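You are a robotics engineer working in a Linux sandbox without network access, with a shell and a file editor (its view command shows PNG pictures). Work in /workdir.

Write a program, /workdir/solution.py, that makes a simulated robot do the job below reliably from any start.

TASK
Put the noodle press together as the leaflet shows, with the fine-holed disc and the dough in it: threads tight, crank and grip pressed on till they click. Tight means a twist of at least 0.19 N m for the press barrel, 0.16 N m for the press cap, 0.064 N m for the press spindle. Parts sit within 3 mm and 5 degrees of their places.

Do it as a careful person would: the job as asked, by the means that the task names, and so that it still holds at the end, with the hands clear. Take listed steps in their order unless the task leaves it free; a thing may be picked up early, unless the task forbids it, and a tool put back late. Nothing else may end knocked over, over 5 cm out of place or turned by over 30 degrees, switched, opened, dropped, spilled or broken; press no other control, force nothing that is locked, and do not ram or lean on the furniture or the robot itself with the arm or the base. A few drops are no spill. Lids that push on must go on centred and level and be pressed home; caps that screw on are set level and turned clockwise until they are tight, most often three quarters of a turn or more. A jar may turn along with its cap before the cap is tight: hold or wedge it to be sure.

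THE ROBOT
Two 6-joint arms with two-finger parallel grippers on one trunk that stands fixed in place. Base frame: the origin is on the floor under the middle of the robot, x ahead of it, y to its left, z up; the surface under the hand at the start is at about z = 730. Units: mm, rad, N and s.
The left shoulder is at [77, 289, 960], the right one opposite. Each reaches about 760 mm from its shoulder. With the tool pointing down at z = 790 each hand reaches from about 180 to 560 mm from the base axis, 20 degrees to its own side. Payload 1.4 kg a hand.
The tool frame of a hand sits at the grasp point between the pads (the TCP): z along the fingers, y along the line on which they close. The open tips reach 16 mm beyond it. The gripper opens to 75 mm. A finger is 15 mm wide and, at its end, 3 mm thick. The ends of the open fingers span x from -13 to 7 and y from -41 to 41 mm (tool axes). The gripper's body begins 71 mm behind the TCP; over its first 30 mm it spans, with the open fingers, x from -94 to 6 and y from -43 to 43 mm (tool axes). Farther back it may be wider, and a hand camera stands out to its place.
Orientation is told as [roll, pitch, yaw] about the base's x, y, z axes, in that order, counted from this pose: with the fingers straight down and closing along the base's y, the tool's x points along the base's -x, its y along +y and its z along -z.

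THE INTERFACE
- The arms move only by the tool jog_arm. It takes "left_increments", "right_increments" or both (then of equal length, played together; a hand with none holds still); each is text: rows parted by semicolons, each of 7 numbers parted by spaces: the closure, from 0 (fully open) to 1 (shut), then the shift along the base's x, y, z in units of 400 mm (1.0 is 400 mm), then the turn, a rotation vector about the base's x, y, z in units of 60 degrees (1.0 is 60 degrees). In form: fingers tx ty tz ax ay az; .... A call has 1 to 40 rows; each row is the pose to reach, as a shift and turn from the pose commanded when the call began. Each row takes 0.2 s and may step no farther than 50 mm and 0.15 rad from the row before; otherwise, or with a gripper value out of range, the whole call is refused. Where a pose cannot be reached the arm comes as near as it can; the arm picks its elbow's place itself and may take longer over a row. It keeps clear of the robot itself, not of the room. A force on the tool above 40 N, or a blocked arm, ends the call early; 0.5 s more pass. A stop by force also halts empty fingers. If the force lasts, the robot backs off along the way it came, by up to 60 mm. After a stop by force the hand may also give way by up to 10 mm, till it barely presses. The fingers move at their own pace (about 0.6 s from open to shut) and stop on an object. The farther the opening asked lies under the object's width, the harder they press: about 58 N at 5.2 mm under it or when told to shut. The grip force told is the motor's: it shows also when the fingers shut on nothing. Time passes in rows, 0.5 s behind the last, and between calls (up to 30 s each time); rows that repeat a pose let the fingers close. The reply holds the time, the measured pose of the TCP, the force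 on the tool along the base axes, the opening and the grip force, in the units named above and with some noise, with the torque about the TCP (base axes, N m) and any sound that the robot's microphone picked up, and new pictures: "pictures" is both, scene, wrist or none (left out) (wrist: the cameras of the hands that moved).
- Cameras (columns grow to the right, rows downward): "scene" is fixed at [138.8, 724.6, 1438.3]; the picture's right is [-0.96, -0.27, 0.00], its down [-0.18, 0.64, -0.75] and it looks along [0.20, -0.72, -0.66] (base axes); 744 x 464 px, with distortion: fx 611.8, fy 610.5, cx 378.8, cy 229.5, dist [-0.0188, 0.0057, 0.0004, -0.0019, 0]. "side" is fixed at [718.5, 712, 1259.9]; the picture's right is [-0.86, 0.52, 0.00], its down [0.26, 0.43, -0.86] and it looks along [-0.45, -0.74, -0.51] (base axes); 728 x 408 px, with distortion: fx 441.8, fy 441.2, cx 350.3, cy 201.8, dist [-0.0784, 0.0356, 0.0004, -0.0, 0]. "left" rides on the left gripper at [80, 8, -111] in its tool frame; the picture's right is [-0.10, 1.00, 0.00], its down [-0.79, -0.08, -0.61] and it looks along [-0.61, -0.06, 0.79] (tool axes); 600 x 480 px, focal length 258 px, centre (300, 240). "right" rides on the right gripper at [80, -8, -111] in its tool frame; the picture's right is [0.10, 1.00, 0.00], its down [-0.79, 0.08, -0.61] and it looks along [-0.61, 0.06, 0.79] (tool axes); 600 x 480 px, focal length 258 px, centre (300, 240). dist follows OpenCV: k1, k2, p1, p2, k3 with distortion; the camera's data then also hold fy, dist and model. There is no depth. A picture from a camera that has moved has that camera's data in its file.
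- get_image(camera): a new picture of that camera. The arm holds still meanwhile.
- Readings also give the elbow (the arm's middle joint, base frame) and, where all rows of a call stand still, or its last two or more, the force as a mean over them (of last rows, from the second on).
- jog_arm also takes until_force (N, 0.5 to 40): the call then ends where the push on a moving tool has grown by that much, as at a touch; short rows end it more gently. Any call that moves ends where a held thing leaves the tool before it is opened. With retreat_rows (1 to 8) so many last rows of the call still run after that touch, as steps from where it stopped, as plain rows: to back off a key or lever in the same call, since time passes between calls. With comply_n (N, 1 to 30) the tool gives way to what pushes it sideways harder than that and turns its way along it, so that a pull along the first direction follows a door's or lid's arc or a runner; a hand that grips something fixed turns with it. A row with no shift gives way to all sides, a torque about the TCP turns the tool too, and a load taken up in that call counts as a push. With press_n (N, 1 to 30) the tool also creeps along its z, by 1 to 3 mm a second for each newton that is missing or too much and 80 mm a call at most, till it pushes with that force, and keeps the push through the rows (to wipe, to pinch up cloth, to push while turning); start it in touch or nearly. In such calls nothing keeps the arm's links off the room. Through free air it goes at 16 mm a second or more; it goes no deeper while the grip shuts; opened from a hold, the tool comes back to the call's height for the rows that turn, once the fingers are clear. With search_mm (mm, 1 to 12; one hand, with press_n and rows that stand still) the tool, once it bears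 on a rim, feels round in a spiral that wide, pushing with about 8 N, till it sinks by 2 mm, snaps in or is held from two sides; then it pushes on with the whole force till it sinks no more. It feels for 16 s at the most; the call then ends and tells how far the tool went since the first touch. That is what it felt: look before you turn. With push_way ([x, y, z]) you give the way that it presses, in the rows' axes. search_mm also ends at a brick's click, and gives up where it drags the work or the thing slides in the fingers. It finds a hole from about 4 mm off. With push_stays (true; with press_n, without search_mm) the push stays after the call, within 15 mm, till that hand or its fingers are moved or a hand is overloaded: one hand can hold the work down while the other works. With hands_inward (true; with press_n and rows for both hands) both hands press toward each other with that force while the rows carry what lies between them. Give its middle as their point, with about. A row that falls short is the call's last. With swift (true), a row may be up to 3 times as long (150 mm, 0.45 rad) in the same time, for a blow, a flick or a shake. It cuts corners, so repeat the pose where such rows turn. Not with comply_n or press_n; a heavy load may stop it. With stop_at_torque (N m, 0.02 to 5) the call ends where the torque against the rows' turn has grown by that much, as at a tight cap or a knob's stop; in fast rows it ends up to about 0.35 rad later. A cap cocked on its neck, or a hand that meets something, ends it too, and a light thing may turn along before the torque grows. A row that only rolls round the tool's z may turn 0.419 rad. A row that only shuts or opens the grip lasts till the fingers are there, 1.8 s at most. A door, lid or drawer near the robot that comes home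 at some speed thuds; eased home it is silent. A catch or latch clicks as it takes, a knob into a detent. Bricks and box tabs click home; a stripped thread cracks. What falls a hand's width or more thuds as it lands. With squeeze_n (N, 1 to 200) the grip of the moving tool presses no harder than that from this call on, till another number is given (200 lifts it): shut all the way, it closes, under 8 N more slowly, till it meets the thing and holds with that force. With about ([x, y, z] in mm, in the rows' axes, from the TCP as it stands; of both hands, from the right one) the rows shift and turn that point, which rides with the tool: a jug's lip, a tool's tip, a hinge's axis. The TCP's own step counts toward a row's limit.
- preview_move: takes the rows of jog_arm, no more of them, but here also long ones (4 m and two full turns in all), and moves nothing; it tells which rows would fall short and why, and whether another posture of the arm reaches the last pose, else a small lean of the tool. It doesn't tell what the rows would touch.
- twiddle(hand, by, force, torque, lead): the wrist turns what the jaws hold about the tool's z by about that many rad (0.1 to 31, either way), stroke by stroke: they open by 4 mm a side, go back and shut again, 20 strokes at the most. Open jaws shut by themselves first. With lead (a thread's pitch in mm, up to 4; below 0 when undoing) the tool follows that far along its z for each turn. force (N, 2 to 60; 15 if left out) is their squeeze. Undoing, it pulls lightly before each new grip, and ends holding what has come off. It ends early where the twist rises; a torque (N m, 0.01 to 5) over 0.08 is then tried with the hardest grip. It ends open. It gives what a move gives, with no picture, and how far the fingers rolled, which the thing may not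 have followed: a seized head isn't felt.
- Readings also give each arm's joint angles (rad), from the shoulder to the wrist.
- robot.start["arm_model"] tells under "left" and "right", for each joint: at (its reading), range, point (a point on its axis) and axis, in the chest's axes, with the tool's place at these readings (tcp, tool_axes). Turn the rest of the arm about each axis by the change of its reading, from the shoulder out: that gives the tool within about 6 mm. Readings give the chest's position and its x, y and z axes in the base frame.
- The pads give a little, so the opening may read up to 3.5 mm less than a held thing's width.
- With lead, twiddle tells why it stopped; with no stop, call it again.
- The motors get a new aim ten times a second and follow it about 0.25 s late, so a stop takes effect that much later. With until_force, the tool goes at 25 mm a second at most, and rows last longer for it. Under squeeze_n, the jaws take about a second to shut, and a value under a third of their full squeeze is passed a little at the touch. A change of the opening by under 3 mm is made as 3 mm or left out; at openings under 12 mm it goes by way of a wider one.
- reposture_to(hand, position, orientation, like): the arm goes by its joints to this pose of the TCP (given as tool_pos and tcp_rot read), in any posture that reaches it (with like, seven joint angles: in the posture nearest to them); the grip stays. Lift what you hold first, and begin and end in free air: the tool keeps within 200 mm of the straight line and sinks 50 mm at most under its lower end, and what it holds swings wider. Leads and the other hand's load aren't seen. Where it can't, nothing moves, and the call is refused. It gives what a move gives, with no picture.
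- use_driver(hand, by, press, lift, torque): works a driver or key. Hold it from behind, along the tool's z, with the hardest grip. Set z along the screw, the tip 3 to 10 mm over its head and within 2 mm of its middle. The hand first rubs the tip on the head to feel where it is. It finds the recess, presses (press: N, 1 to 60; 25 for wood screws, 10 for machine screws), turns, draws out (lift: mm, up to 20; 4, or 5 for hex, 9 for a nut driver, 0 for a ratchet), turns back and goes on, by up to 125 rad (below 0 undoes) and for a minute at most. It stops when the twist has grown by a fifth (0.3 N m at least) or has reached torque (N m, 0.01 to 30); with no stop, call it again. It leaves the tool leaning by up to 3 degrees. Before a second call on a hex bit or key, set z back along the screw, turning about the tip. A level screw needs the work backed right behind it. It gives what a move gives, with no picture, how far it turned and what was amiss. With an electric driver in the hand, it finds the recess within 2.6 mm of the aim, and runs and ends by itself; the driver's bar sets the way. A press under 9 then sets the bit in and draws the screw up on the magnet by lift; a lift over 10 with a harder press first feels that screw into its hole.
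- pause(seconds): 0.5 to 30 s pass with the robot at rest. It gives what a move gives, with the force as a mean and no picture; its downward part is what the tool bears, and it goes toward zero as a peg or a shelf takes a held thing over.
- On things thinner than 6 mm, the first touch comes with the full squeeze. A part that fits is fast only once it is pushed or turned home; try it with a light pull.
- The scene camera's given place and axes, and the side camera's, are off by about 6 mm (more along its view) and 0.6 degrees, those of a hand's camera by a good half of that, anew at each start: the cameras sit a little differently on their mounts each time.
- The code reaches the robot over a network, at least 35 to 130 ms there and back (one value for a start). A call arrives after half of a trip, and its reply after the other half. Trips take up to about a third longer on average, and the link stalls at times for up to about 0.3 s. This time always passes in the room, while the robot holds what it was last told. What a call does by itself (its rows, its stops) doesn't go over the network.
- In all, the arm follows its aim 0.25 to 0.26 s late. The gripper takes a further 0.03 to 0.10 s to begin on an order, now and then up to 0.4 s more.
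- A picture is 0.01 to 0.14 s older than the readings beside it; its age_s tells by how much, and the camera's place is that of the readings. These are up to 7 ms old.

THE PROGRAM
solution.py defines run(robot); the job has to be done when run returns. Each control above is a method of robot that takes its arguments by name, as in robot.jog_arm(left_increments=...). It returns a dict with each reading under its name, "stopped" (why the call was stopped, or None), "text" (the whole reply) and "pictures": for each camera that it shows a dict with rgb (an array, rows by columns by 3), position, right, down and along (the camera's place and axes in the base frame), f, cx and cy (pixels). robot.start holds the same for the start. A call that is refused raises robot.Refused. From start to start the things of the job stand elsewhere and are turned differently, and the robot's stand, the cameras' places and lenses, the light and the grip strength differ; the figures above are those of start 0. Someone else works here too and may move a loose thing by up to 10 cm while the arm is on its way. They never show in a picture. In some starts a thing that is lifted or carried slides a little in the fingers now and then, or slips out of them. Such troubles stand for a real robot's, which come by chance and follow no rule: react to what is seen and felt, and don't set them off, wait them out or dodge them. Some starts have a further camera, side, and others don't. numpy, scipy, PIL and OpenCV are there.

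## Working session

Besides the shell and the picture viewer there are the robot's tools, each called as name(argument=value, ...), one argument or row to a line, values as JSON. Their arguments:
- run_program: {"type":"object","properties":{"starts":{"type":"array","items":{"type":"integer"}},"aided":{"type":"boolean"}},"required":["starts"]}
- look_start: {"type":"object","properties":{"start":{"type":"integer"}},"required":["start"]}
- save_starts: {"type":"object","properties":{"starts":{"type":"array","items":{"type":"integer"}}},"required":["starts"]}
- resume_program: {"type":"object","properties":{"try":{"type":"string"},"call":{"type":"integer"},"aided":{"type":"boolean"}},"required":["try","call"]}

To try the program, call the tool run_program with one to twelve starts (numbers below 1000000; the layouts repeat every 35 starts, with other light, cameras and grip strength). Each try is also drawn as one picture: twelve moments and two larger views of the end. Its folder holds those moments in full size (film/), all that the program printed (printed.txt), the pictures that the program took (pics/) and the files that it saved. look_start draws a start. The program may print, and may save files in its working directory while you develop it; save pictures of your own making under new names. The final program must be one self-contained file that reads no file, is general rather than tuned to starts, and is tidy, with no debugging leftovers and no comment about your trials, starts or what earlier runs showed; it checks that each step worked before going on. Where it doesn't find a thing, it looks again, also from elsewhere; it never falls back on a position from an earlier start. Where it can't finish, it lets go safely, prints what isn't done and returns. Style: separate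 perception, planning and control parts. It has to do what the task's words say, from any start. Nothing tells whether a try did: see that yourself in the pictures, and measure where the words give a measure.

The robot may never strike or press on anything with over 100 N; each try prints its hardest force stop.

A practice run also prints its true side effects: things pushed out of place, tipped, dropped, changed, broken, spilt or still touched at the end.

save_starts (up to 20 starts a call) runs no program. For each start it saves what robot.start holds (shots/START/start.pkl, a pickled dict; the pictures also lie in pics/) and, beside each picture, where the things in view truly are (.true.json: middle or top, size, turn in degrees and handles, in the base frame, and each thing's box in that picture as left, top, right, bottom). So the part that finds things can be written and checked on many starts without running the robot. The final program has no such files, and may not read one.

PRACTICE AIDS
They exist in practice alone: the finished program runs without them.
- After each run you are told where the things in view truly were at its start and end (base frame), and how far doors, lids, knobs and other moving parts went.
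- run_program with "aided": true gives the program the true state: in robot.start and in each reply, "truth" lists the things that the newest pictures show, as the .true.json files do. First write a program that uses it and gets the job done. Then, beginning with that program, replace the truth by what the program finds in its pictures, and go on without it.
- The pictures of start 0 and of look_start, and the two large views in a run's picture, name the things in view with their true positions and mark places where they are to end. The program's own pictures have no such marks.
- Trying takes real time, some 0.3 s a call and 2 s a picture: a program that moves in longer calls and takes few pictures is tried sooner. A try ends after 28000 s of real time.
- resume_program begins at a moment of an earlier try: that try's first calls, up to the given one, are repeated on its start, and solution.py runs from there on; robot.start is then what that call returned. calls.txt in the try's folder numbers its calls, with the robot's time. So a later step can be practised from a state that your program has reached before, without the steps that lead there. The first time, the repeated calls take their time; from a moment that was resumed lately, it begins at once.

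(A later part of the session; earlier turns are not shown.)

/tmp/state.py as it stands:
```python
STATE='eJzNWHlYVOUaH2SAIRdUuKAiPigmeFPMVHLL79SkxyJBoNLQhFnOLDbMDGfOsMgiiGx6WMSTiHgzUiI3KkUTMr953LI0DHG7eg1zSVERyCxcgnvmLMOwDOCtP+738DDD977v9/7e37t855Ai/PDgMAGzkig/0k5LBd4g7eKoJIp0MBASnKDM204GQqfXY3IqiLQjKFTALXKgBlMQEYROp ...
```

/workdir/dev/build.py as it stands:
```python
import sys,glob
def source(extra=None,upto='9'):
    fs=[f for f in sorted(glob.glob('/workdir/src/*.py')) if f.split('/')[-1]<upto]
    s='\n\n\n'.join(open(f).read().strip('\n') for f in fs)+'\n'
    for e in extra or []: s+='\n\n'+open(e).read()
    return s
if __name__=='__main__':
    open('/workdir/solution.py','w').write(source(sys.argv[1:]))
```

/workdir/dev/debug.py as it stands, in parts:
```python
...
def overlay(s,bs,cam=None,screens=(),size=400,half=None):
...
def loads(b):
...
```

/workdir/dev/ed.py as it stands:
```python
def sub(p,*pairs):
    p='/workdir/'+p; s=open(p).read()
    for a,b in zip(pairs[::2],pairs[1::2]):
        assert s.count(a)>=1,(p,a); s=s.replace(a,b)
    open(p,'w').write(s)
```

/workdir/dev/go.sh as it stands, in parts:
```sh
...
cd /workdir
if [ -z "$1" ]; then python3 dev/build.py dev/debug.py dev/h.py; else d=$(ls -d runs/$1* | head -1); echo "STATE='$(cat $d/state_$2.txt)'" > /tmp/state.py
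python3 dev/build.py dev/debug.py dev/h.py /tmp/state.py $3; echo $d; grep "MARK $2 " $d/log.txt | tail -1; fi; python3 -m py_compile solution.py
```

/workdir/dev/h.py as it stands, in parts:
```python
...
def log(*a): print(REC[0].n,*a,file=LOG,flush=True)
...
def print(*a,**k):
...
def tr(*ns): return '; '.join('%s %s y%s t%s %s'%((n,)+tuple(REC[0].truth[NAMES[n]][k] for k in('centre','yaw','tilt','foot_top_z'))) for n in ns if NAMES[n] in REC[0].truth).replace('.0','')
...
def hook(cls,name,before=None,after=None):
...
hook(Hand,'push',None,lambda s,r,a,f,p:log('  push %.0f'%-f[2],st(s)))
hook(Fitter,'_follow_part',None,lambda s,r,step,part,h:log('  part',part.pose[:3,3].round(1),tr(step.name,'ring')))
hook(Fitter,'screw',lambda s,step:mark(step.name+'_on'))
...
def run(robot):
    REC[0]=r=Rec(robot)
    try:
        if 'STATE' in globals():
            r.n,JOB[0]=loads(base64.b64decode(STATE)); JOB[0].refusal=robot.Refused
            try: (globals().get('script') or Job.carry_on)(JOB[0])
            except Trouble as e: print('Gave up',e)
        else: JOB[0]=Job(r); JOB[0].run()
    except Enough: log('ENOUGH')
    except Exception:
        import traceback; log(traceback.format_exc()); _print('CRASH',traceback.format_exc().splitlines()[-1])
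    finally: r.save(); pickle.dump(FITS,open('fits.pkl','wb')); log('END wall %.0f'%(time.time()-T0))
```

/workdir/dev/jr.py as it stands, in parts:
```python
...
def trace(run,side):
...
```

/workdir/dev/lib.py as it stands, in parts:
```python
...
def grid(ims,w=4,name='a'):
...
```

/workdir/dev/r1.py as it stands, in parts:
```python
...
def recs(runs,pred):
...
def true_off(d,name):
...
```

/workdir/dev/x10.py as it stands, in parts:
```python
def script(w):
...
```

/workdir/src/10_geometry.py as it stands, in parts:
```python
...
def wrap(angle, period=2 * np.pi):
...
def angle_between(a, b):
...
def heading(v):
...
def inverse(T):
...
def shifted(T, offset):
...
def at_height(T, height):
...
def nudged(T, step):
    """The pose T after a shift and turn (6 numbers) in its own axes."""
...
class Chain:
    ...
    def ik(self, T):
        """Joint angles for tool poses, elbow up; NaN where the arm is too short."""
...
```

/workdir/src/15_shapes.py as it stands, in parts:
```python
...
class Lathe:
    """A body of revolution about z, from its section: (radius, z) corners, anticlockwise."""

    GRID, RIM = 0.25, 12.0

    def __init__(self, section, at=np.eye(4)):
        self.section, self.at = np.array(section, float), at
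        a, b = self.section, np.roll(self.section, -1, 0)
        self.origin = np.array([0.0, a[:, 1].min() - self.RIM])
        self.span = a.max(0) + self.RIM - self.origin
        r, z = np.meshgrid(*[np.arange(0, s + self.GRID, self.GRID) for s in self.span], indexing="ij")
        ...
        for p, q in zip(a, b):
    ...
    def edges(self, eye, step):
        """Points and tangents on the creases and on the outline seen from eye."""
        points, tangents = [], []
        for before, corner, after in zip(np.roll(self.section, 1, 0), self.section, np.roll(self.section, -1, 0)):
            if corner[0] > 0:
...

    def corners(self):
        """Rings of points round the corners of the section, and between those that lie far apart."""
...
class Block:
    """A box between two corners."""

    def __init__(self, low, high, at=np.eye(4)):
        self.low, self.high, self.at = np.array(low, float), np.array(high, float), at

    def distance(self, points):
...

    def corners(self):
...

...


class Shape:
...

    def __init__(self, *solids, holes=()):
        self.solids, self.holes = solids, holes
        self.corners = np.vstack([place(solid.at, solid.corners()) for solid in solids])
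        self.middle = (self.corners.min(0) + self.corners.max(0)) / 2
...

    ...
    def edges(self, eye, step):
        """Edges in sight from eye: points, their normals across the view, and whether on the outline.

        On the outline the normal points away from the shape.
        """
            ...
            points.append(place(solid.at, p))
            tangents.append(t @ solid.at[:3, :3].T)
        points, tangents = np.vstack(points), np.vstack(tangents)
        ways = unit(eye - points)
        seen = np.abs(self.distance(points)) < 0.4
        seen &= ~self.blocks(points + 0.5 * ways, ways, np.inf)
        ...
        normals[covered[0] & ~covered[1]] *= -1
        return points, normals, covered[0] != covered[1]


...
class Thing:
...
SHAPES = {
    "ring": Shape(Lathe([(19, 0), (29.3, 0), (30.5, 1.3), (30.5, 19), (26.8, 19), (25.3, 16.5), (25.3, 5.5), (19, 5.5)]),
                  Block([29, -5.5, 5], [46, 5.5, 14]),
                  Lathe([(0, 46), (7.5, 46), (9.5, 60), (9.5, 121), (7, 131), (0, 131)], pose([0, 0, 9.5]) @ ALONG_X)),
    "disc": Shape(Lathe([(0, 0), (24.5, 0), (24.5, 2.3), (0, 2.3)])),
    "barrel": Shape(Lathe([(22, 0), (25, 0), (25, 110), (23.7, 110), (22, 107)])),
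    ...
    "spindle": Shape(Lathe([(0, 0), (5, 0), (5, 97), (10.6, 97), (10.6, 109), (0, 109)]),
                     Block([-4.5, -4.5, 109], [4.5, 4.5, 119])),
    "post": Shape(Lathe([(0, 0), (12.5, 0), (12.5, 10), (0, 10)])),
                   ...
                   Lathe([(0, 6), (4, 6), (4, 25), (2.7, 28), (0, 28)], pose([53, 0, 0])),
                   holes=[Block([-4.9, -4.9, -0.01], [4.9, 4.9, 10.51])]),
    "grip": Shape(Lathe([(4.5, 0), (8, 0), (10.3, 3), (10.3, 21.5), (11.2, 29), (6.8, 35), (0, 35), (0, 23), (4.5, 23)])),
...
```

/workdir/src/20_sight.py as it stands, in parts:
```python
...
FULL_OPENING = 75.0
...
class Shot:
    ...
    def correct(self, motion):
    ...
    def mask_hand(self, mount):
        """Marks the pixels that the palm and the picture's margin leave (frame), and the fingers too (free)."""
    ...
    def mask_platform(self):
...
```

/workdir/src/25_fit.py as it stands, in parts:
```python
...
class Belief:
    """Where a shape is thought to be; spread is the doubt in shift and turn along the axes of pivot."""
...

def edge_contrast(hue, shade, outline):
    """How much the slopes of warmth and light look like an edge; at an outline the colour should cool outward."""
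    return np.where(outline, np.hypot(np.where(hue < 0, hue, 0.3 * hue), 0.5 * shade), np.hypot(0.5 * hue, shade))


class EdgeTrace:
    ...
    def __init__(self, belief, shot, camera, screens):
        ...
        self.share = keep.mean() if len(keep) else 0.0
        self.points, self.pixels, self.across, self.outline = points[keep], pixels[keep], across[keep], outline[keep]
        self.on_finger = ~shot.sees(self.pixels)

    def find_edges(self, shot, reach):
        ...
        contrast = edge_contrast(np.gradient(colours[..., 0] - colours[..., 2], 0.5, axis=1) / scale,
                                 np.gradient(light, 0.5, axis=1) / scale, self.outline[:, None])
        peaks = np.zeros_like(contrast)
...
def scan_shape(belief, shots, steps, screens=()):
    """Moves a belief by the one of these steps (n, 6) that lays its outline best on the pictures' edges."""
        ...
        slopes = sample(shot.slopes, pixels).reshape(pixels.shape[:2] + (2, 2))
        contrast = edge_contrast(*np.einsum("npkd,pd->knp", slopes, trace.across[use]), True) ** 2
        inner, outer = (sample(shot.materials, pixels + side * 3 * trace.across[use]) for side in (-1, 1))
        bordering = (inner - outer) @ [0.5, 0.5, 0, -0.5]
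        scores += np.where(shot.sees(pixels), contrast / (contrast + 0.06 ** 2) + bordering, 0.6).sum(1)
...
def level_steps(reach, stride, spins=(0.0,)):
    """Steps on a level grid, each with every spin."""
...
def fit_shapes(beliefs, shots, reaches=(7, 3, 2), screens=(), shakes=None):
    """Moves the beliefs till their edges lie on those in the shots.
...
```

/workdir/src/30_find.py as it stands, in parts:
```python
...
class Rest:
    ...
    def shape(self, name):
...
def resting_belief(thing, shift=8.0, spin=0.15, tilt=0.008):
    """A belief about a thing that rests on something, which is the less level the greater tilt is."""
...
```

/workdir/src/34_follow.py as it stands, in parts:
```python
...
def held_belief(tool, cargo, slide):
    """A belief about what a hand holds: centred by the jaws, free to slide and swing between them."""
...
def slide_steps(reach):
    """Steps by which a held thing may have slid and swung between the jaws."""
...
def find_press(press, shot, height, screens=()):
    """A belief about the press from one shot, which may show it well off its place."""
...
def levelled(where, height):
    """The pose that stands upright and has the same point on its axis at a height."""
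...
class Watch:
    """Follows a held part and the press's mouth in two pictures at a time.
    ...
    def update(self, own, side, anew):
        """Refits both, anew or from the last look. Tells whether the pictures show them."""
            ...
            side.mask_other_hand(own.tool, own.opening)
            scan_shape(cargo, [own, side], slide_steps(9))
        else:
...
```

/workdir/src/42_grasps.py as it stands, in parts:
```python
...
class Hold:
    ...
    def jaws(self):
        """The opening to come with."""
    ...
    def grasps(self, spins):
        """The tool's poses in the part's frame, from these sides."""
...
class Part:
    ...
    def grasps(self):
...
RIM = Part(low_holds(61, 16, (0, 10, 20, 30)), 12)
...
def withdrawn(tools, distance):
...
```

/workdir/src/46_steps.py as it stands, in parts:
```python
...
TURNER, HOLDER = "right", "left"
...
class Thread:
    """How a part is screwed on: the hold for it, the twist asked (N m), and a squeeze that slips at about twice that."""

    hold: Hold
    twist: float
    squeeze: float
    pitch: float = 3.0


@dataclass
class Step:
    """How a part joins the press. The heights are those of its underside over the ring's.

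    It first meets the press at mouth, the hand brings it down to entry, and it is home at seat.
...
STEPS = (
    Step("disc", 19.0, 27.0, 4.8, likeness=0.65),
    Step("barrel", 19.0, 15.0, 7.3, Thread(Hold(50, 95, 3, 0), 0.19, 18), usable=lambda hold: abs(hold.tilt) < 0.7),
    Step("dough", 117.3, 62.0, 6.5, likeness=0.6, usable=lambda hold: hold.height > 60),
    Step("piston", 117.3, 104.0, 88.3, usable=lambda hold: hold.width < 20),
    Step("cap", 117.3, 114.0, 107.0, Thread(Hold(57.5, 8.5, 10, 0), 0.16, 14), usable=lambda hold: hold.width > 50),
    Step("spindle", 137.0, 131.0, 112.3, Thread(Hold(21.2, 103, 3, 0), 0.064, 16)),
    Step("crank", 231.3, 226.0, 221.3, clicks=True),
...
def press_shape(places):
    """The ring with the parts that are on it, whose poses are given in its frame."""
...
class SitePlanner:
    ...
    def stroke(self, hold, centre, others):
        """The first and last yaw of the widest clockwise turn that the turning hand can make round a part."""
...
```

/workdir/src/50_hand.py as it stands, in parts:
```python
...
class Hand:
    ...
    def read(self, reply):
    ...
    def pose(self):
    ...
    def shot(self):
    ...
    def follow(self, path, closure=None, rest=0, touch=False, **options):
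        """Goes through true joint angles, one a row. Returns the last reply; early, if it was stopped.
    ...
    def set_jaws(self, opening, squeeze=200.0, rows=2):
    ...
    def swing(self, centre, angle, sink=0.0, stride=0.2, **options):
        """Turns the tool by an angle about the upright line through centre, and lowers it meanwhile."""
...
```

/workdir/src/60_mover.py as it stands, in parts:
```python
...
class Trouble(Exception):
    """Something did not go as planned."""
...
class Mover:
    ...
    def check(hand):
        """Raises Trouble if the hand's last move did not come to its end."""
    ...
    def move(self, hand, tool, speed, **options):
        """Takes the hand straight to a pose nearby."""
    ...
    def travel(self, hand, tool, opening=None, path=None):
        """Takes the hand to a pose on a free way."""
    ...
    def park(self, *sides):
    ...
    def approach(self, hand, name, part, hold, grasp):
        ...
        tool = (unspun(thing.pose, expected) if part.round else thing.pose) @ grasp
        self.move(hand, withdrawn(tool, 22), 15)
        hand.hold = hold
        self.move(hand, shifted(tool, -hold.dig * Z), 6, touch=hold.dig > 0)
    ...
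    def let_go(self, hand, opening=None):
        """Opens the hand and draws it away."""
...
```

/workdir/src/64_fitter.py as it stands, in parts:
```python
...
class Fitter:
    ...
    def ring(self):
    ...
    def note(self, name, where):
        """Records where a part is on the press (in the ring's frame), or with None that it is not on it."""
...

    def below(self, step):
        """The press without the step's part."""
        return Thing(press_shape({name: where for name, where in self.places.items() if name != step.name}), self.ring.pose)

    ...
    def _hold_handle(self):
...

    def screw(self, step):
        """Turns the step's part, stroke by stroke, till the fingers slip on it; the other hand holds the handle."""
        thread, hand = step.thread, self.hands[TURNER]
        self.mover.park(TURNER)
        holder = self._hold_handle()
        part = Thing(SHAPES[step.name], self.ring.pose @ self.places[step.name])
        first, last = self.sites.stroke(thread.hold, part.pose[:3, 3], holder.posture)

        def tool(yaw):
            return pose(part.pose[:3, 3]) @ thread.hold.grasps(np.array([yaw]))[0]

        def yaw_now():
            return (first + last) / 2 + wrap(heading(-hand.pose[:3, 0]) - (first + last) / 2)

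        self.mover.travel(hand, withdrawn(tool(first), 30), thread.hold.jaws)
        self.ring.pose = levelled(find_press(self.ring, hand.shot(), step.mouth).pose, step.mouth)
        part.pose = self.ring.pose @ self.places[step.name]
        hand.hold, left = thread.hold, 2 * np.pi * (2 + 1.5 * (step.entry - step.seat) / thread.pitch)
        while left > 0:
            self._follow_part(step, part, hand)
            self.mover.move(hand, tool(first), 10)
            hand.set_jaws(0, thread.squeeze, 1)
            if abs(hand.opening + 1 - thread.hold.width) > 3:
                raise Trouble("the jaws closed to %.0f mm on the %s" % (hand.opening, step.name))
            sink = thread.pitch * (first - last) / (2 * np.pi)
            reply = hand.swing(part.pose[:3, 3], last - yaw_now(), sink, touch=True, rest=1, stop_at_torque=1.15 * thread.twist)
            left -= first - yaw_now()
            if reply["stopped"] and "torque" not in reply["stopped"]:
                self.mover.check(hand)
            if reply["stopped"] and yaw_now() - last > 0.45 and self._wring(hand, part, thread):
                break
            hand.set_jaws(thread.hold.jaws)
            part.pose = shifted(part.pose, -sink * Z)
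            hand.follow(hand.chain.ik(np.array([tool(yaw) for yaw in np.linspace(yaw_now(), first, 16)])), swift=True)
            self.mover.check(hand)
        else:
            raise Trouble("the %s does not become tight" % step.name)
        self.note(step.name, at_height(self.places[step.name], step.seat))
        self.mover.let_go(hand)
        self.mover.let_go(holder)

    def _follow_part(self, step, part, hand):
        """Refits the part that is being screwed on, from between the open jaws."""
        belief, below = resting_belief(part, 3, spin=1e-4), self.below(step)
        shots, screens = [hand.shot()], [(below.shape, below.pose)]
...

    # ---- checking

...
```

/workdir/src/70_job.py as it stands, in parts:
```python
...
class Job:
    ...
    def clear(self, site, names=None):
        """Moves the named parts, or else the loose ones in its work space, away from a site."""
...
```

View /workdir/dev/v/a.jpg

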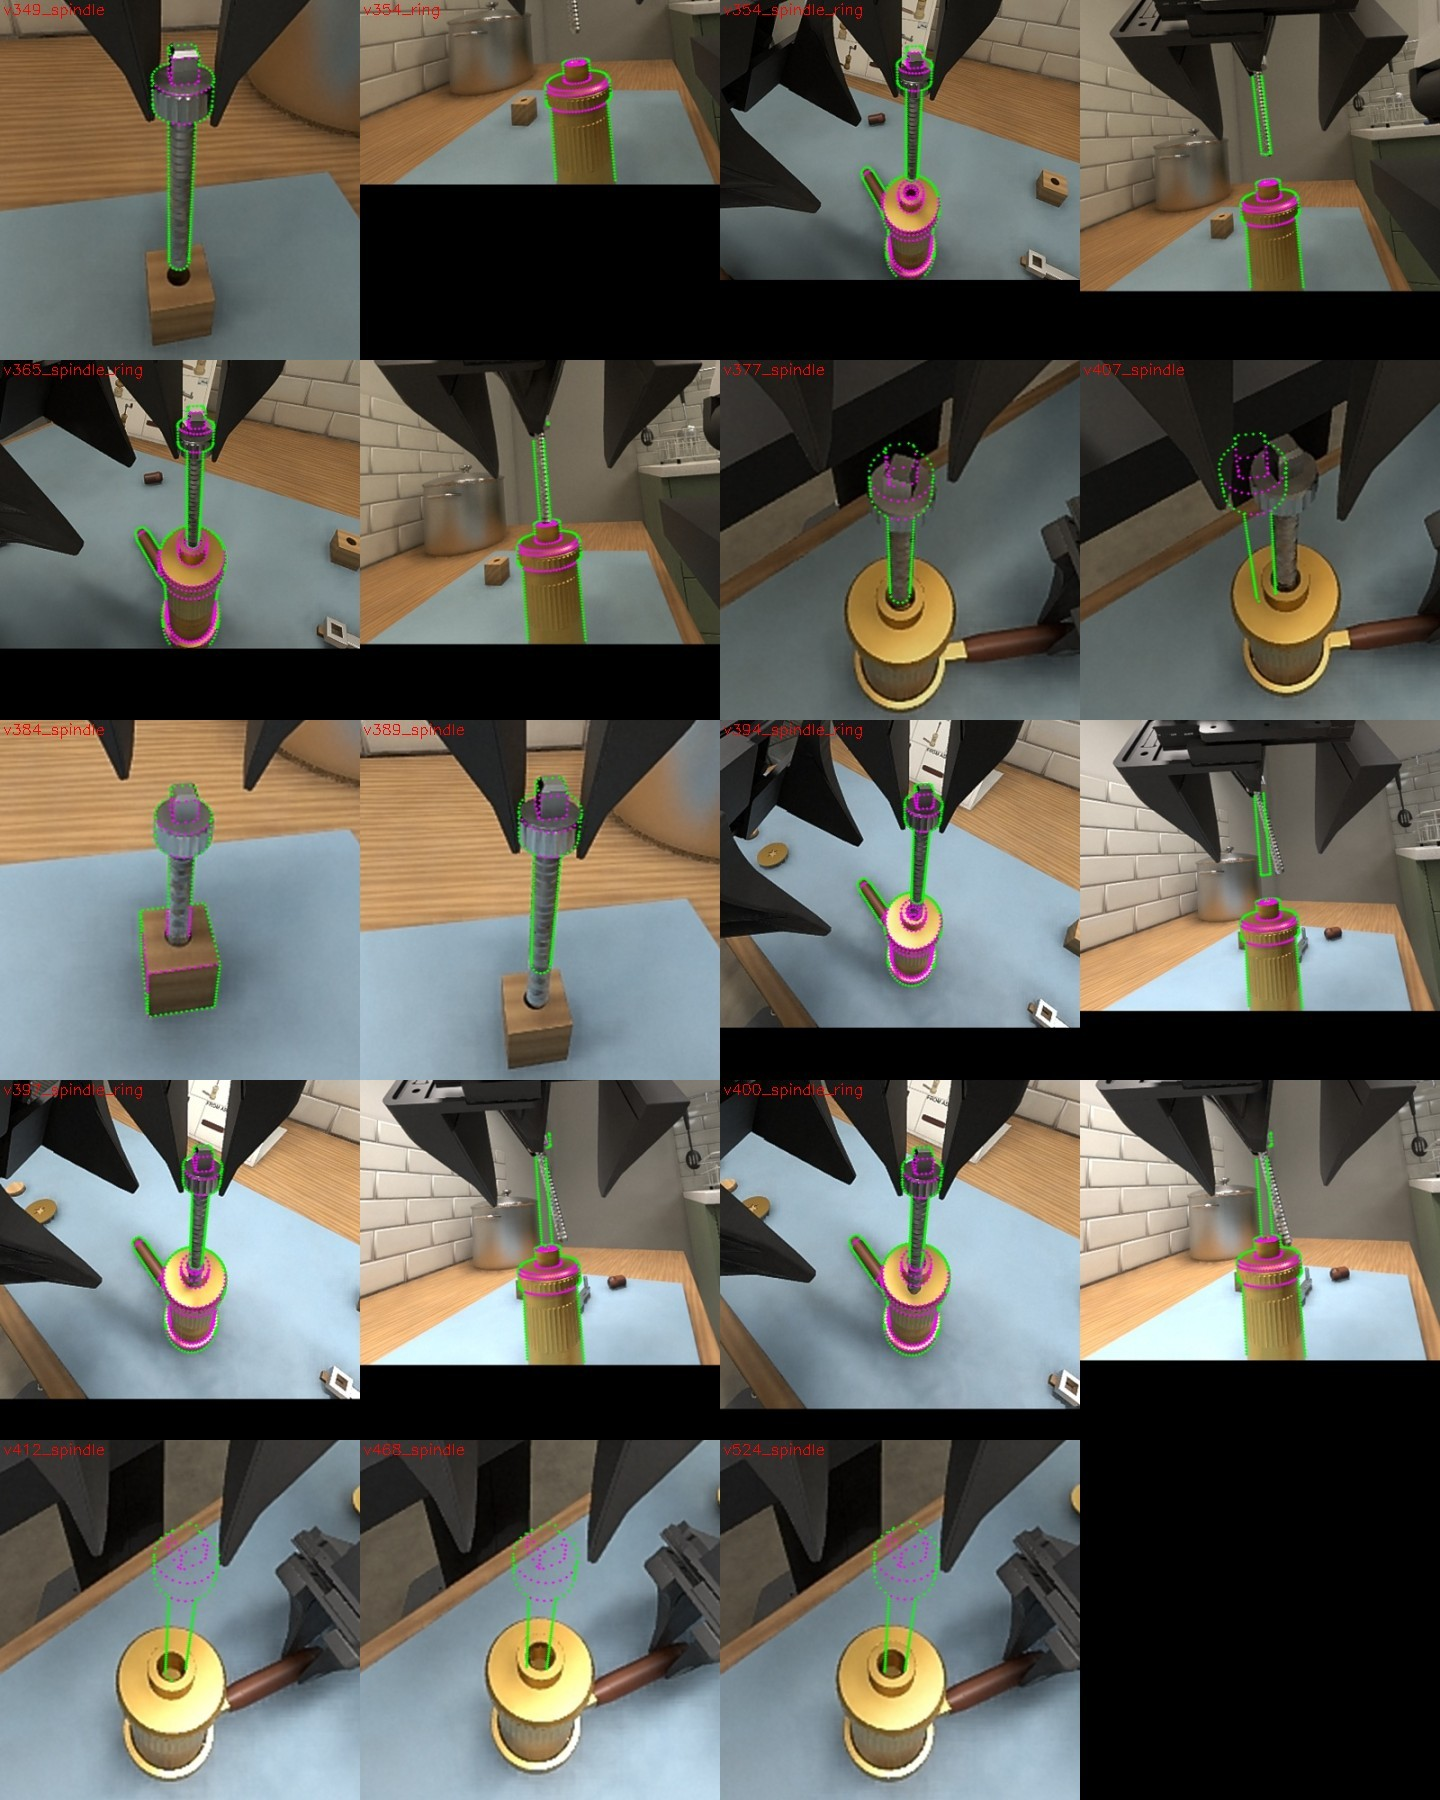

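```bash
cd /workdir/dev; sed -n 133,241p ../src/42_grasps.py; cat ../src/32_tell.py | head -30; grep -n "\.edges(" ../src/*.py
```

```text
class GraspPlanner:
    """Chooses hands, holds and spots to set things down by trying them all against the room."""

    STAND_OFF = 45.0
    TRANSFER_COST = 45.0

    def __init__(self, room):
        self.room = room
        self.parked = {side: Posture(room.chains[side].ik(pose([240, -400, 985] * MIRROR[side], hand_axes(-0.5 * MIRROR[side][1], 0.1))))
                       for side in SIDES}

    def rate(self, side, name, part, thing, rise=30.0, close=(), others=None, usable=None):
        """Scores (holds, spins) for handling a part, placed as thing, that comes or goes rise mm upright.

        The score is -inf where there is no room, and for holds that are not usable.
        """
        room, chain, where = self.room, self.room.chains[side], thing.pose
        scores = np.full((len(part.holds), len(part.spins)), -np.inf)
        tools = where @ part.grasps
        able = (tools[..., 2, 2] < 0.2) & (chain.room(chain.ik(tools)) > room.JOINT_ROOM + 0.04)
        for row, hold, poses, spins in zip(scores, part.holds, tools, able):
            if not spins.any() or (usable and not usable(hold)):
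                continue
            poses = poses[spins]
            way = [poses, shifted(poses, rise * Z), withdrawn(poses, 20), withdrawn(poses, self.STAND_OFF)]
            q = chain.ik(np.stack(way))
            joint_room = chain.room(q).min(0)
            own = room.from_thing(thing, *room.spheres(side, Posture(q[0], hold.width + 3))[:2])
            clear = room.clearance(side, Posture(q.reshape(-1, 6), hold.jaws), close, (name,), others or self.parked[other_side(side)])
            clear = clear.reshape(len(way), -1) - [[0], [3], [2], [6]]
            score = (hold.merit + 0.6 * np.minimum(clear, 20).mean(0) + 15 * np.minimum(joint_room, 0.35)
                     - 1.5 * np.abs(q[0, :, 4] - np.pi / 2) - 0.5 * np.abs(q[0, :, 5]) - strain(q).max(0)
                     - 40 * ~room.overlooks(side, way[3], where[:3, 3]))
            good = (clear.min(0) >= room.TIGHT) & (own > -0.5) & (joint_room > room.JOINT_ROOM + 0.04)
            row[spins] = np.where(good & (np.ptp(q, axis=0).max(-1) < 0.9), score, -np.inf)
        return scores

    def stand(self, name, where, merit=0.0, sides=SIDES, **conditions):
        part, thing = PARTS[name], Thing(SHAPES[name], where)
        return Stand(where, {side: self.rate(side, name, part, thing, **conditions) if side in sides
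                             else np.full(part.grasps.shape[:2], -np.inf) for side in SIDES}, merit)

    def present_stand(self, name, close=()):
        return self.stand(name, self.room.grounded(self.room.things[name]), rise=PARTS[name].rise, close=close)

    def spots(self, stride):
        """Points on a grid over the board, where a hand may reach them."""
        x, y = (np.arange(-half + 38, half - 37, stride) for half in BOARD_HALF)
        spots = place(self.room.calibration.board_pose, np.array([(a, b, 0) for a in x for b in y]))
        return spots[(spots[:, 0] > 230) & (spots[:, 0] < 500) & (np.abs(spots[:, 1]) < 380)]

    def relays(self, name, flat):
        """Stands on free spots of the board: upright ones, or flat ones."""
        shape, part = SHAPES[name], PARTS[name]
        yaws = np.radians(np.arange(0, 360, 45)) if flat or not part.round else [0.0]
        poses = [lying(shape, spot, yaw) if flat else upright(spot, yaw) for spot in self.spots(35) for yaw in yaws]
        footing = np.array([self.room.footing(Thing(shape, where), (name,)) for where in poses])
        merits = np.minimum(footing, 55) / 5 - 11 - 8 * flat
        chosen = []
        for k in np.argsort(-merits + self.room.random.uniform(0, 3, len(poses))):
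            if footing[k] > 25 and len(chosen) < 90 and all(np.hypot(*np.multiply(gap(poses[k], poses[j]), (1, 90))) > 65 for j in chosen):
                chosen.append(k)
        return [self.stand(name, poses[k], merits[k]) for k in chosen]

    def transfers(self, name, ends, close=()):
        """The best series of transfers that brings a part to one of the end stands; empty if there is none."""
        part = PARTS[name]
        stands = [self.present_stand(name, close)] + ends
        worth, way = self._best_way(part, stands, len(ends))
        for flat in part.lies:
            if worth > (-60 if flat else -25):
                break
            stands += self.relays(name, flat)
            worth, way = self._best_way(part, stands, len(ends))
        return [self._transfer(part, stands[a], stands[b]) for a, b in zip(way, way[1:])]

    @staticmethod
    def links(part, stands):
        """The worth of the best single transfer from each stand to each other one."""
        scores = np.array([np.concatenate([s.scores[side].max(1) if part.round else s.scores[side].ravel() for side in SIDES]) for s in stands])
        return (scores[:, None] + scores).max(-1) + np.array([s.merit for s in stands])

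    def _best_way(self, part, stands, end_count):
        """The worth of the best way from the first stand to an end stand (they follow it), and its stands."""
        links = self.links(part, stands) - self.TRANSFER_COST
        links[1:1 + end_count] = -np.inf
        worth, ways = links[0], [[0, k] for k in range(len(stands))]
        for _ in range(2):
            longer = worth[:, None] + links
            ways = [ways[j] + [k] if longer[j, k] > worth[k] else ways[k] for k, j in enumerate(longer.argmax(0))]
            worth = np.maximum(worth, longer.max(0))
        end = 1 + worth[1:1 + end_count].argmax()
        return worth[end], ways[end] if np.isfinite(worth[end]) else []

    @staticmethod
    def _transfer(part, start, end):
        taken, given = (np.array([stand.scores[side] for side in SIDES]) for stand in (start, end))
        total = taken + (given.max(-1, keepdims=True) if part.round else given)
        side, hold, first = np.unravel_index(total.argmax(), total.shape)
        second = given[side, hold].argmax() if part.round else first
        return Transfer(SIDES[side], part.holds[hold], part.grasps[hold, first], end.pose, end.pose @ part.grasps[hold, second], (hold, first))

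    @staticmethod
    def releases(part, transfer, ends):
        """Scores, goals and tool poses of the ways to bring a part to the end stands, once it is held for a transfer."""
        hold, first = transfer.choice
        ways = [(end.merit + end.scores[transfer.side][hold, spin], end.pose, end.pose @ part.grasps[hold, spin])
                for end in ends for spin in (range(len(part.spins)) if part.round else [first])]
        return sorted((way for way in ways if np.isfinite(way[0])), key=lambda way: -way[0])
# =============================================================================
# Perception: telling like things apart
# =============================================================================

def hole_count(disc, shot):
    """How many separate dark spots a shot shows on a disc's face."""
    line = np.arange(-21, 21.1, 0.35)
    face = np.stack(np.meshgrid(line, line, [2.3], indexing="ij"), -1)[:, :, 0]
    light = np.log(sample(shot.tones[0][..., 1], shot.project(place(disc, face))))
    dark = cv2.morphologyEx(light, cv2.MORPH_BLACKHAT, np.ones((15, 15))) * (np.hypot(face[..., 0], face[..., 1]) < 21)
    return ndimage.label(dark > max(0.05, 0.45 * np.percentile(dark, 99)))[1]


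def knurl_lead(barrel, shots):
    """How much more ribbed a barrel looks above its middle than below it; below zero if it is the other way up."""
    lead = 0.0
    for shot in shots:
        eye = place(inverse(barrel), shot.camera[None, :3, 3])[0]
        around = 25 * level(heading(eye) + np.arange(-0.9, 0.9, 0.02))
        bands = around + (55 + np.outer([1, -1], np.arange(8, 28, 2.0)))[..., None, None] * Z
        pixels = shot.project(place(barrel, bands))
        if shot.sees(pixels).all():
            light = sample(np.log(shot.rgb[..., 1] + np.float32(10)), pixels).mean(1)
            ribs = np.abs(light - ndimage.gaussian_filter1d(light, 3, axis=1)).mean(1)
            lead += (ribs[0] - ribs[1]) / (ribs.sum() + 0.01)
    return lead
../src/15_shapes.py:152:            p, t = solid.edges(place(np.linalg.inv(solid.at), eye[None])[0], step)
../src/25_fit.py:41:        points, normals, outline = belief.shape.edges(eye, pitch)
```

```bash
cd /workdir/dev; cat > /tmp/e1.py <<'EOF'
from ed import sub
sub('src/15_shapes.py','''    GRID, RIM = 0.25, 12.0
''','''    GRID, RIM = 0.25, 12.0
    steel = False
''','''    """A box between two corners."""

''','''    """A box between two corners."""

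    steel = False

''','''    def __init__(self, *solids, holes=()):
        self.solids, self.holes = solids, holes
''','''    def __init__(self, *solids, holes=(), steel=False):
        self.solids, self.holes = solids, holes
        for solid in solids + tuple(holes):
            solid.steel |= steel
''','''points, their normals across the view, and whether on the outline.
''','''points, their normals across the view, whether on the outline, and whether of steel.
''','''        points, tangents = [], []
        for solid in self.solids + tuple(self.holes):''','''        points, tangents, steel = [], [], []
        for solid in self.solids + tuple(self.holes):''','''            tangents.append(t @ solid.at[:3, :3].T)
        points, tangents = np.vstack(points), np.vstack(tangents)
        ways''','''            tangents.append(t @ solid.at[:3, :3].T)
            steel += [solid.steel] * len(p)
        points, tangents = np.vstack(points), np.vstack(tangents)
        ways''','covered[0] != covered[1]\n','covered[0] != covered[1], np.array(steel)[seen]\n',
'Block([-4.5, -4.5, 109], [4.5, 4.5, 119])),','Block([-4.5, -4.5, 109], [4.5, 4.5, 119]), steel=True),',
'[4.9, 4.9, 10.51])]),','[4.9, 4.9, 10.51])], steel=True),')
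sub('src/25_fit.py','''def edge_contrast(hue, shade, outline):
    """How much the slopes of warmth and light look like an edge; at an outline the colour should cool outward."""
    return np.where(outline, np.hypot(np.where(hue < 0, hue, 0.3 * hue), 0.5 * shade), np.hypot(0.5 * hue, shade))
''','''def edge_contrast(hue, shade, outline, steel):
    """How much the slopes of warmth and light look like an edge; at the outline of brass or wood the colour should cool outward."""
    return np.where(outline, np.hypot(np.where((hue < 0) | steel, hue, 0.3 * hue), 0.5 * shade), np.hypot(0.5 * hue, shade))
''','points, normals, outline = belief','points, normals, outline, steel = belief',
'''        self.points, self.pixels, self.across, self.outline = points[keep], pixels[keep], across[keep], outline[keep]
''','''        self.points, self.pixels, self.across, self.outline, self.steel = (a[keep] for a in (points, pixels, across, outline, steel))
''','/ scale, self.outline[:, None])','/ scale, self.outline[:, None], self.steel[:, None])',
'trace.across[use]), True) ** 2','trace.across[use]), True, trace.steel[use]) ** 2',
'bordering = (inner - outer) @ [0.5, 0.5, 0, -0.5]','bordering = np.sum((inner - outer) * np.where(trace.steel[use, None], -0.5, [0.5, 0.5, 0, -0.5]), -1)')
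EOF
python3 /tmp/e1.py 2>&1 || (cp /tmp/e1.py e1.py; python3 e1.py)
cat > r6.py <<'EOF'
from r1 import *
MOUTH={s.name:s.mouth for s in STEPS}
runs=sys.argv[2:] or ['027_start%d'%s for s in(0,4,22)]; S=float(sys.argv[1]); rng=np.random.default_rng(0); ims=[]
for run in runs:
  for d in recs([run],lambda d:d['label'].startswith('spindle') and (len(d['bs'])==2 and d['pre'][0][1][0]!=1.2 or d['pre'][0][1][0]==1.2 and d['pre'][0][1][1]<1 or len(d['bs'])==1 and d['pre'][0][1][0]==3.0 and d['pre'][0][1][1]==1.0)):
    T=d['truth']['press spindle']; own=d['shots'][0]
    if len(d['bs'])==1:
        held=inverse(own.tool)@d['prior'][0].pose; held0=held
    if S: held=pose(8*Z)@nudged(np.eye(4),rng.normal(0,[2*S,0,2*S,0,0.05*S,0]))@pose(-8*Z)@held0
    else: held=held0
    cargo=Thing(SHAPES['spindle'],held)
    if len(d['bs'])==1:
        b=held_belief(own.tool,cargo,3.0); scan_shape(b,[own],slide_steps(7.5)); fit_shapes([b],[own],(5,3,2))
        print(run[9:],d['n'],'hand',b.step[:3].round(1),'tilt %.1f true %s m %.2f'%(np.degrees(angle_between(b.pose[:3,2],Z)),T['tilt'],b.match)); ims.append(overlay(own,[b],size=320)); continue
    side=d['shots'][1]; p=d['bs'][1]
    press=Thing(p.shape,shifted(levelled(p.pose,137),np.r_[rng.normal(0,4,2),0]))
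    side.mask_hand(inverse(side.tool)@side.camera); side.mask_platform(); side.correct(pose(rng.normal(0,4,3)))
    w=Watch(cargo,press,137); ok=w.update(own,side,True)
    if not ok: print(run[9:],d['n'],'FAILED'); continue
    P=own.tool@cargo.pose; off=Thing(cargo.shape,P).middle-press.pose[:3,3]
    print(run[9:],d['n'],'err',(off-true_off(d,'spindle')).round(1),'tilt %.1f true %s'%(np.degrees(angle_between(P[:3,2],Z)),T['tilt']))
    bs=[Belief(cargo.shape,P,np.ones(6)),Belief(press.shape,press.pose,np.ones(6))]
    ims+=[overlay(s,bs,c,size=320) for s,c in zip(d['shots'],(own.camera,w.side_camera))]
grid(ims,5)
EOF
export OMP_NUM_THREADS=1; python3 r6.py 1; python3 r6.py 0
```

```text
Traceback (most recent call last):
  File "/tmp/e1.py", line 1, in <module>
    from ed import sub
ModuleNotFoundError: No module named 'ed'
0 349 hand [ 0.  -0.2 -1.7] tilt 1.1 true 1 m 0.79
0 354 err [ 1.7  0.7 -1.9] tilt 0.3 true 2
0 358 err [ 1.3  0.  -2. ] tilt 0.3 true 0
0 362 err [ 1.7 -0.2 -2.1] tilt 0.2 true 0
0 365 err [2.3 0.8 4.2] tilt 2.8 true 0
4 389 hand [-0.4 -0.2 -0.8] tilt 0.5 true 1 m 0.80
4 394 err [ 0.3 -0.6  0.3] tilt 9.2 true 11
4 397 err [-0.1 -0.5 -1.6] tilt 9.8 true 10
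4 400 err [ 0.1 -0.6  0.6] tilt 8.5 true 10
22 534 hand [-3.7 -0.2 -2.1] tilt 0.8 true 1 m 0.74
22 539 err [ 1.9  0.4 -4.5] tilt 9.7 true 10
0 349 hand [ 0.3 -0.2 -0.4] tilt 1.1 true 1 m 0.79
0 354 err [ 1.2  0.4 -1.2] tilt 0.3 true 2
0 358 err [ 1.3  0.  -1.9] tilt 0.3 true 0
0 362 err [ 1.7 -0.2 -2.1] tilt 0.2 true 0
0 365 err [1.5 0.5 8.5] tilt 0.3 true 0
4 389 hand [ 0.4 -0.2 -1. ] tilt 0.5 true 1 m 0.81
4 394 err [ 0.3 -0.7  0.4] tilt 9.1 true 11
4 397 err [-0.1 -0.5 -0.6] tilt 8.7 true 10
4 400 err [ 0.1 -0.6  0.6] tilt 8.5 true 10
22 534 hand [ 1.  -0.3 -1.1] tilt 0.3 true 1 m 0.74
22 539 err [ 1.9  0.4 -4.5] tilt 9.6 true 10
```

View /workdir/dev/v/a.jpg

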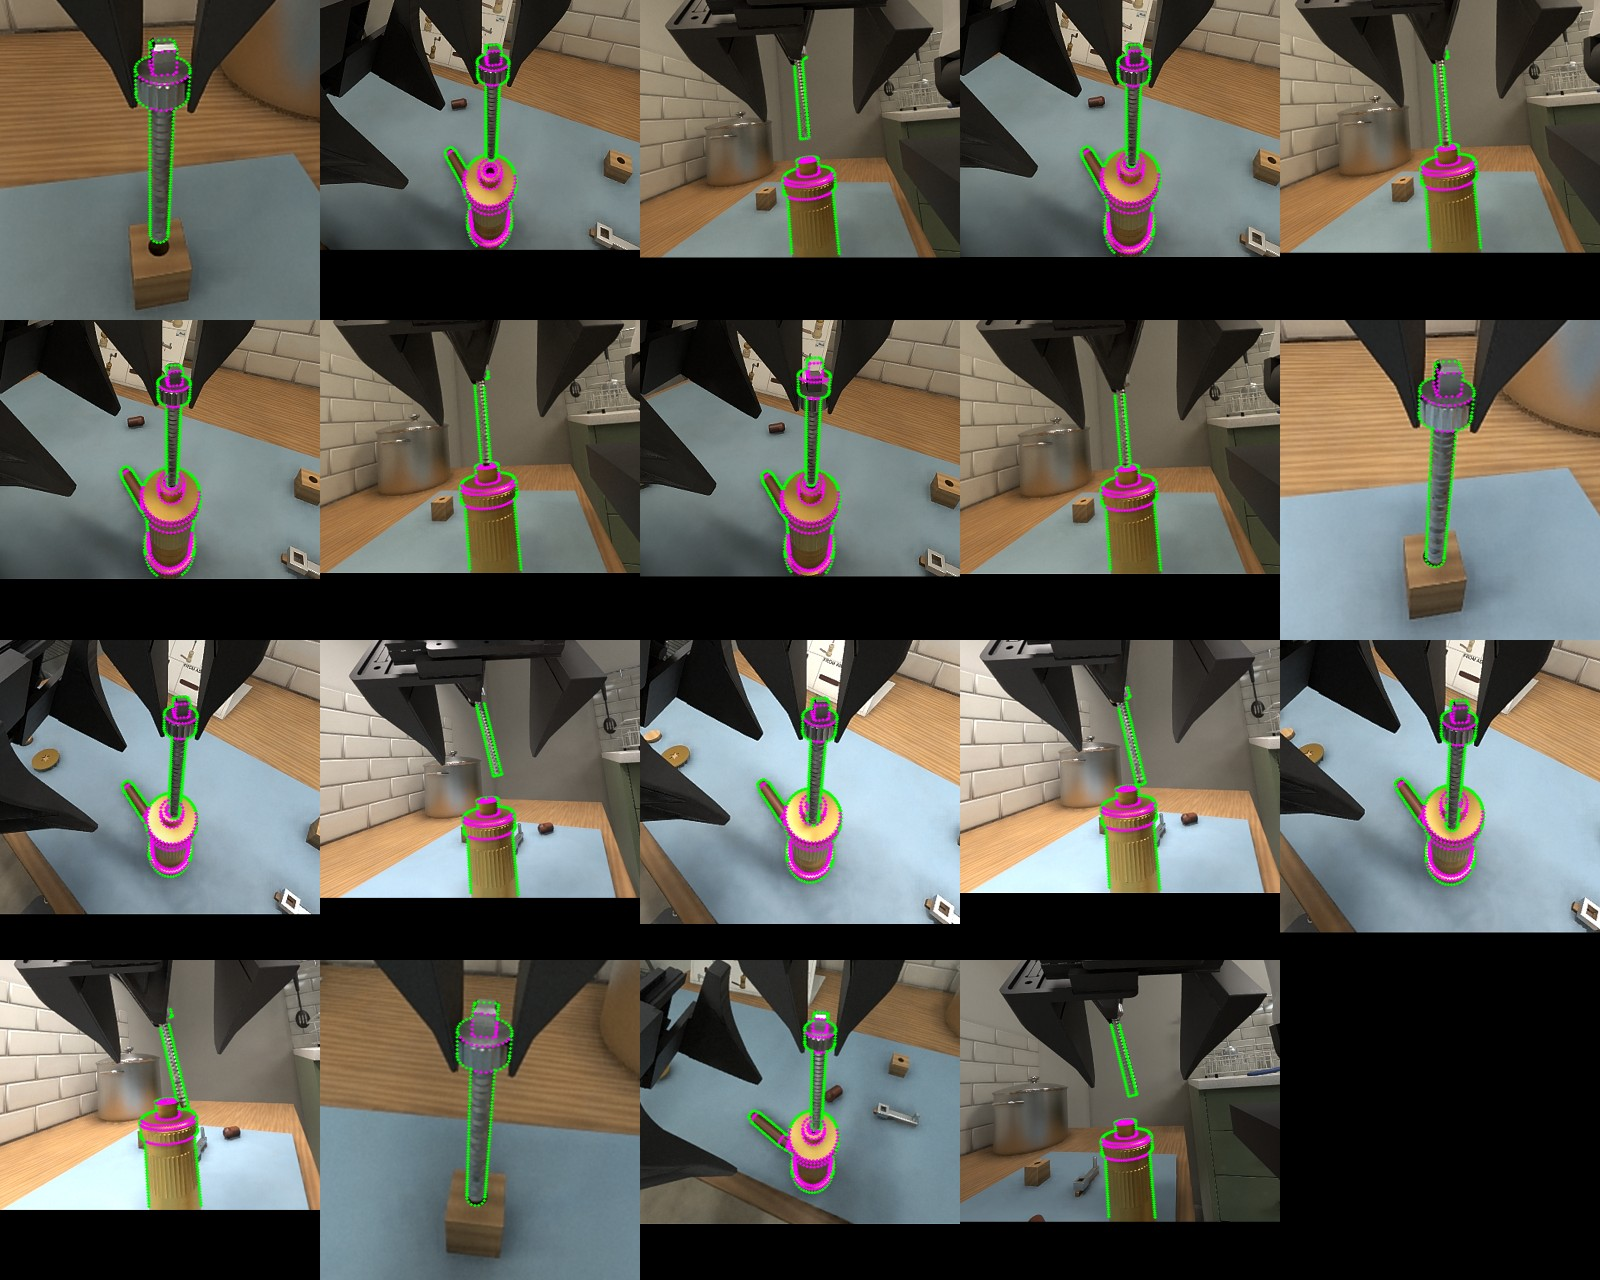

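```bash
cd /workdir/dev; cat > e1.py <<'EOF'
from ed import sub
import re
s=open('../src/64_fitter.py').read()
a=s.index('    def screw(self, step):'); b=s.index('    # ---- checking')
s=s[:a]+'''    def screw(self, step):
        """Turns the step's part, stroke by stroke, till the fingers slip on it; the other hand holds the handle."""
        thread, hand = step.thread, self.hands[TURNER]
        self.mover.park(TURNER)
        holder = self._hold_handle()
        first, last = self.sites.stroke(thread.hold, self._foot(step), holder.posture)

        def tool(yaw):
            return pose(self._foot(step)) @ thread.hold.grasps(np.array([yaw]))[0]

        def yaw_now():
            return (first + last) / 2 + wrap(heading(-hand.pose[:3, 0]) - (first + last) / 2)

        self.mover.travel(hand, withdrawn(tool(first), thread.clear), FULL_OPENING)
        self.ring.pose = levelled(find_press(self.ring, hand.shot(), step.mouth).pose, step.mouth)
        self.mover.move(hand, withdrawn(tool(first), thread.clear), 8)
        hand.hold, left = thread.hold, 2 * np.pi * (2 + 1.5 * (step.entry - step.seat) / thread.pitch)
        while left > 0:
            self._follow_press(thread.guide, hand)
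            self.mover.move(hand, tool(first), 10)
            hand.set_jaws(0, thread.squeeze, 1)
            if abs(hand.opening + 1 - thread.hold.width) > 3:
                raise Trouble("the jaws closed to %.0f mm on the %s" % (hand.opening, step.name))
            sink = min(thread.pitch * (first - last) / (2 * np.pi), self.places[step.name][2, 3] - step.seat)
            reply = hand.swing(self._foot(step), last - yaw_now(), sink, touch=True, rest=1, stop_at_torque=1.15 * thread.twist)
            left -= first - yaw_now()
            if reply["stopped"] and "torque" not in reply["stopped"]:
                self.mover.check(hand)
            if reply["stopped"] and yaw_now() - last > 0.45 and self._wring(hand, step):
                break
            hand.set_jaws(thread.hold.jaws)
            self.note(step.name, shifted(self.places[step.name], -sink * (first - yaw_now()) / (first - last) * Z))
            hand.follow(hand.chain.ik(np.array([tool(yaw) for yaw in np.linspace(yaw_now(), first, 16)])), swift=True)
            self.mover.check(hand)
        else:
            raise Trouble("the %s does not become tight" % step.name)
        self.note(step.name, at_height(self.places[step.name], step.seat))
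        self.mover.let_go(hand)
        self.mover.let_go(holder)

    def _foot(self, step):
        """The middle of the underside of the step's part, which is on the press."""
        return (self.ring.pose @ self.places[step.name])[:3, 3]

    def _follow_press(self, name, hand):
        """Finds anew where the press stands by the top of one of its parts, from between the open jaws."""
        part, below = Thing(SHAPES[name], self.ring.pose @ self.places[name]), self.without(name)
        belief, top = resting_belief(part, 3, spin=1e-4), part.shape.corners[:, 2].max()
        shots, screens = [hand.shot()], [(below.shape, below.pose)]
        scan_shape(belief, shots, level_steps(8, 1.0), screens)
        fit_shapes([belief], shots, (5, 3, 2), screens)
        if belief.match < 0.4:
            raise Trouble("the %s is not to be seen on the press" % name)
        self.ring.pose = shifted(self.ring.pose, (levelled(belief.pose, 0.85 * top) - part.pose)[:3, 3])

    def _wring(self, hand, step):
        """A short, slow turn; tells whether the twist at its end is well over what is asked."""
        hand.swing(self._foot(step), -0.45, stride=0.07, touch=True, rest=2)
        self.mover.check(hand)
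        return hand.torque[2] > 0.08 + 1.25 * step.thread.twist

'''+s[b:]
open('../src/64_fitter.py','w').write(s)
sub('src/64_fitter.py','''    def below(self, step):
        """The press without the step's part."""
        return Thing(press_shape({name: where for name, where in self.places.items() if name != step.name}), self.ring.pose)''','''    def without(self, name):
        """The press without one of its parts."""
        return Thing(press_shape({other: where for other, where in self.places.items() if other != name}), self.ring.pose)''','self.below(step)','self.without(step.name)')
sub('src/46_steps.py','''    """How a part is screwed on: the hold for it, the twist asked (N m), and a squeeze that slips at about twice that."""

    hold: Hold
    twist: float
    squeeze: float
    pitch: float = 3.0
''','''    """How a part is screwed on: the hold for it, the twist asked (N m), and a squeeze that slips at about twice that.

    The open jaws are over the part when drawn back by clear. The part named guide shows where the press stands.
    """

    hold: Hold
    twist: float
    squeeze: float
    pitch: float
    clear: float
    guide: str
''','0.19, 18)','0.19, 18, 3.0, 52, "barrel")','0.16, 14)','0.16, 14, 3.0, 40, "cap")','0.064, 16)','0.064, 16, 4.0, 25, "cap")')
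sub('src/60_mover.py','''        self.move(hand, withdrawn(tool, 22), 15)
''','''        if np.linalg.norm(thing.middle - middle) > 5:
            self.move(hand, withdrawn(tool, self.planner.STAND_OFF), 8)
        self.move(hand, withdrawn(tool, 22), 15)
''')
sub('src/34_follow.py','scan_shape(cargo, [own, side], slide_steps(9))','scan_shape(cargo, [own, side], slide_steps(9), [(press.shape, press.pose)])')
sub('dev/h.py',"hook(Fitter,'_follow_part',None,lambda s,r,step,part,h:log('  part',part.pose[:3,3].round(1),tr(step.name,'ring')))","hook(Fitter,'_follow_press',None,lambda s,r,name,h:log('  press',s.ring.pose[:3,3].round(1),'%.1f'%list(s.places.values())[-1][2,3],tr(list(s.places)[-1],'ring')))")
EOF
python3 e1.py; cd ..; dev/go.sh 027_start0 spindle_in; grep -n "MARK" runs/027_start0*/log.txt | tail -8
```

```text
runs/027_start0
366 MARK spindle_in t 704 wall 931
161:267 MARK cap_on t 512 wall 637
201:341 MARK spindle t 662 wall 885
217:362 MARK spindle_over t 695 wall 918
222:366 MARK spindle_in t 704 wall 931
223:369 MARK spindle_on t 710 wall 935
246:454 MARK spindle_on t 886 wall 1163
254:512 MARK spindle_on t 991 wall 1261
262:570 MARK spindle_on t 1101 wall 1365
```

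```bash
cd /workdir/dev; cat > go.sh <<'EOF'
#!/bin/bash
# go.sh [RUNDIR:MARK ...] [script.py] : builds solution.py with the harness; a resumed try takes the state nearest in time
cd /workdir; echo "STATES=[" > /tmp/state.py; extra=""
for a in "$@"; do if [[ $a == *.py ]]; then extra="$extra $a"; else d=$(ls -d runs/${a%%:*}* | head -1); m=${a##*:}
echo "'$(cat $d/state_$m.txt)'," >> /tmp/state.py; echo $d $(grep "MARK $m " $d/log.txt | tail -1); fi; done; echo "]" >> /tmp/state.py
python3 dev/build.py dev/debug.py dev/h.py /tmp/state.py $extra; python3 -m py_compile solution.py
EOF
cat > e1.py <<'EOF'
from ed import sub
sub('dev/h.py',"""        if 'STATE' in globals():
            r.n,JOB[0]=loads(base64.b64decode(STATE)); JOB""","""        if robot.start['t']>1:
            r.n,JOB[0]=min((loads(base64.b64decode(x)) for x in STATES),key=lambda x:abs(max(h.reply['t'] for h in x[1].mover.hands.values())-robot.start['t'])); JOB""")
EOF
python3 e1.py; cd ..; dev/go.sh 027_start0:spindle
```

```text
runs/027_start0 341 MARK spindle t 662 wall 885
```

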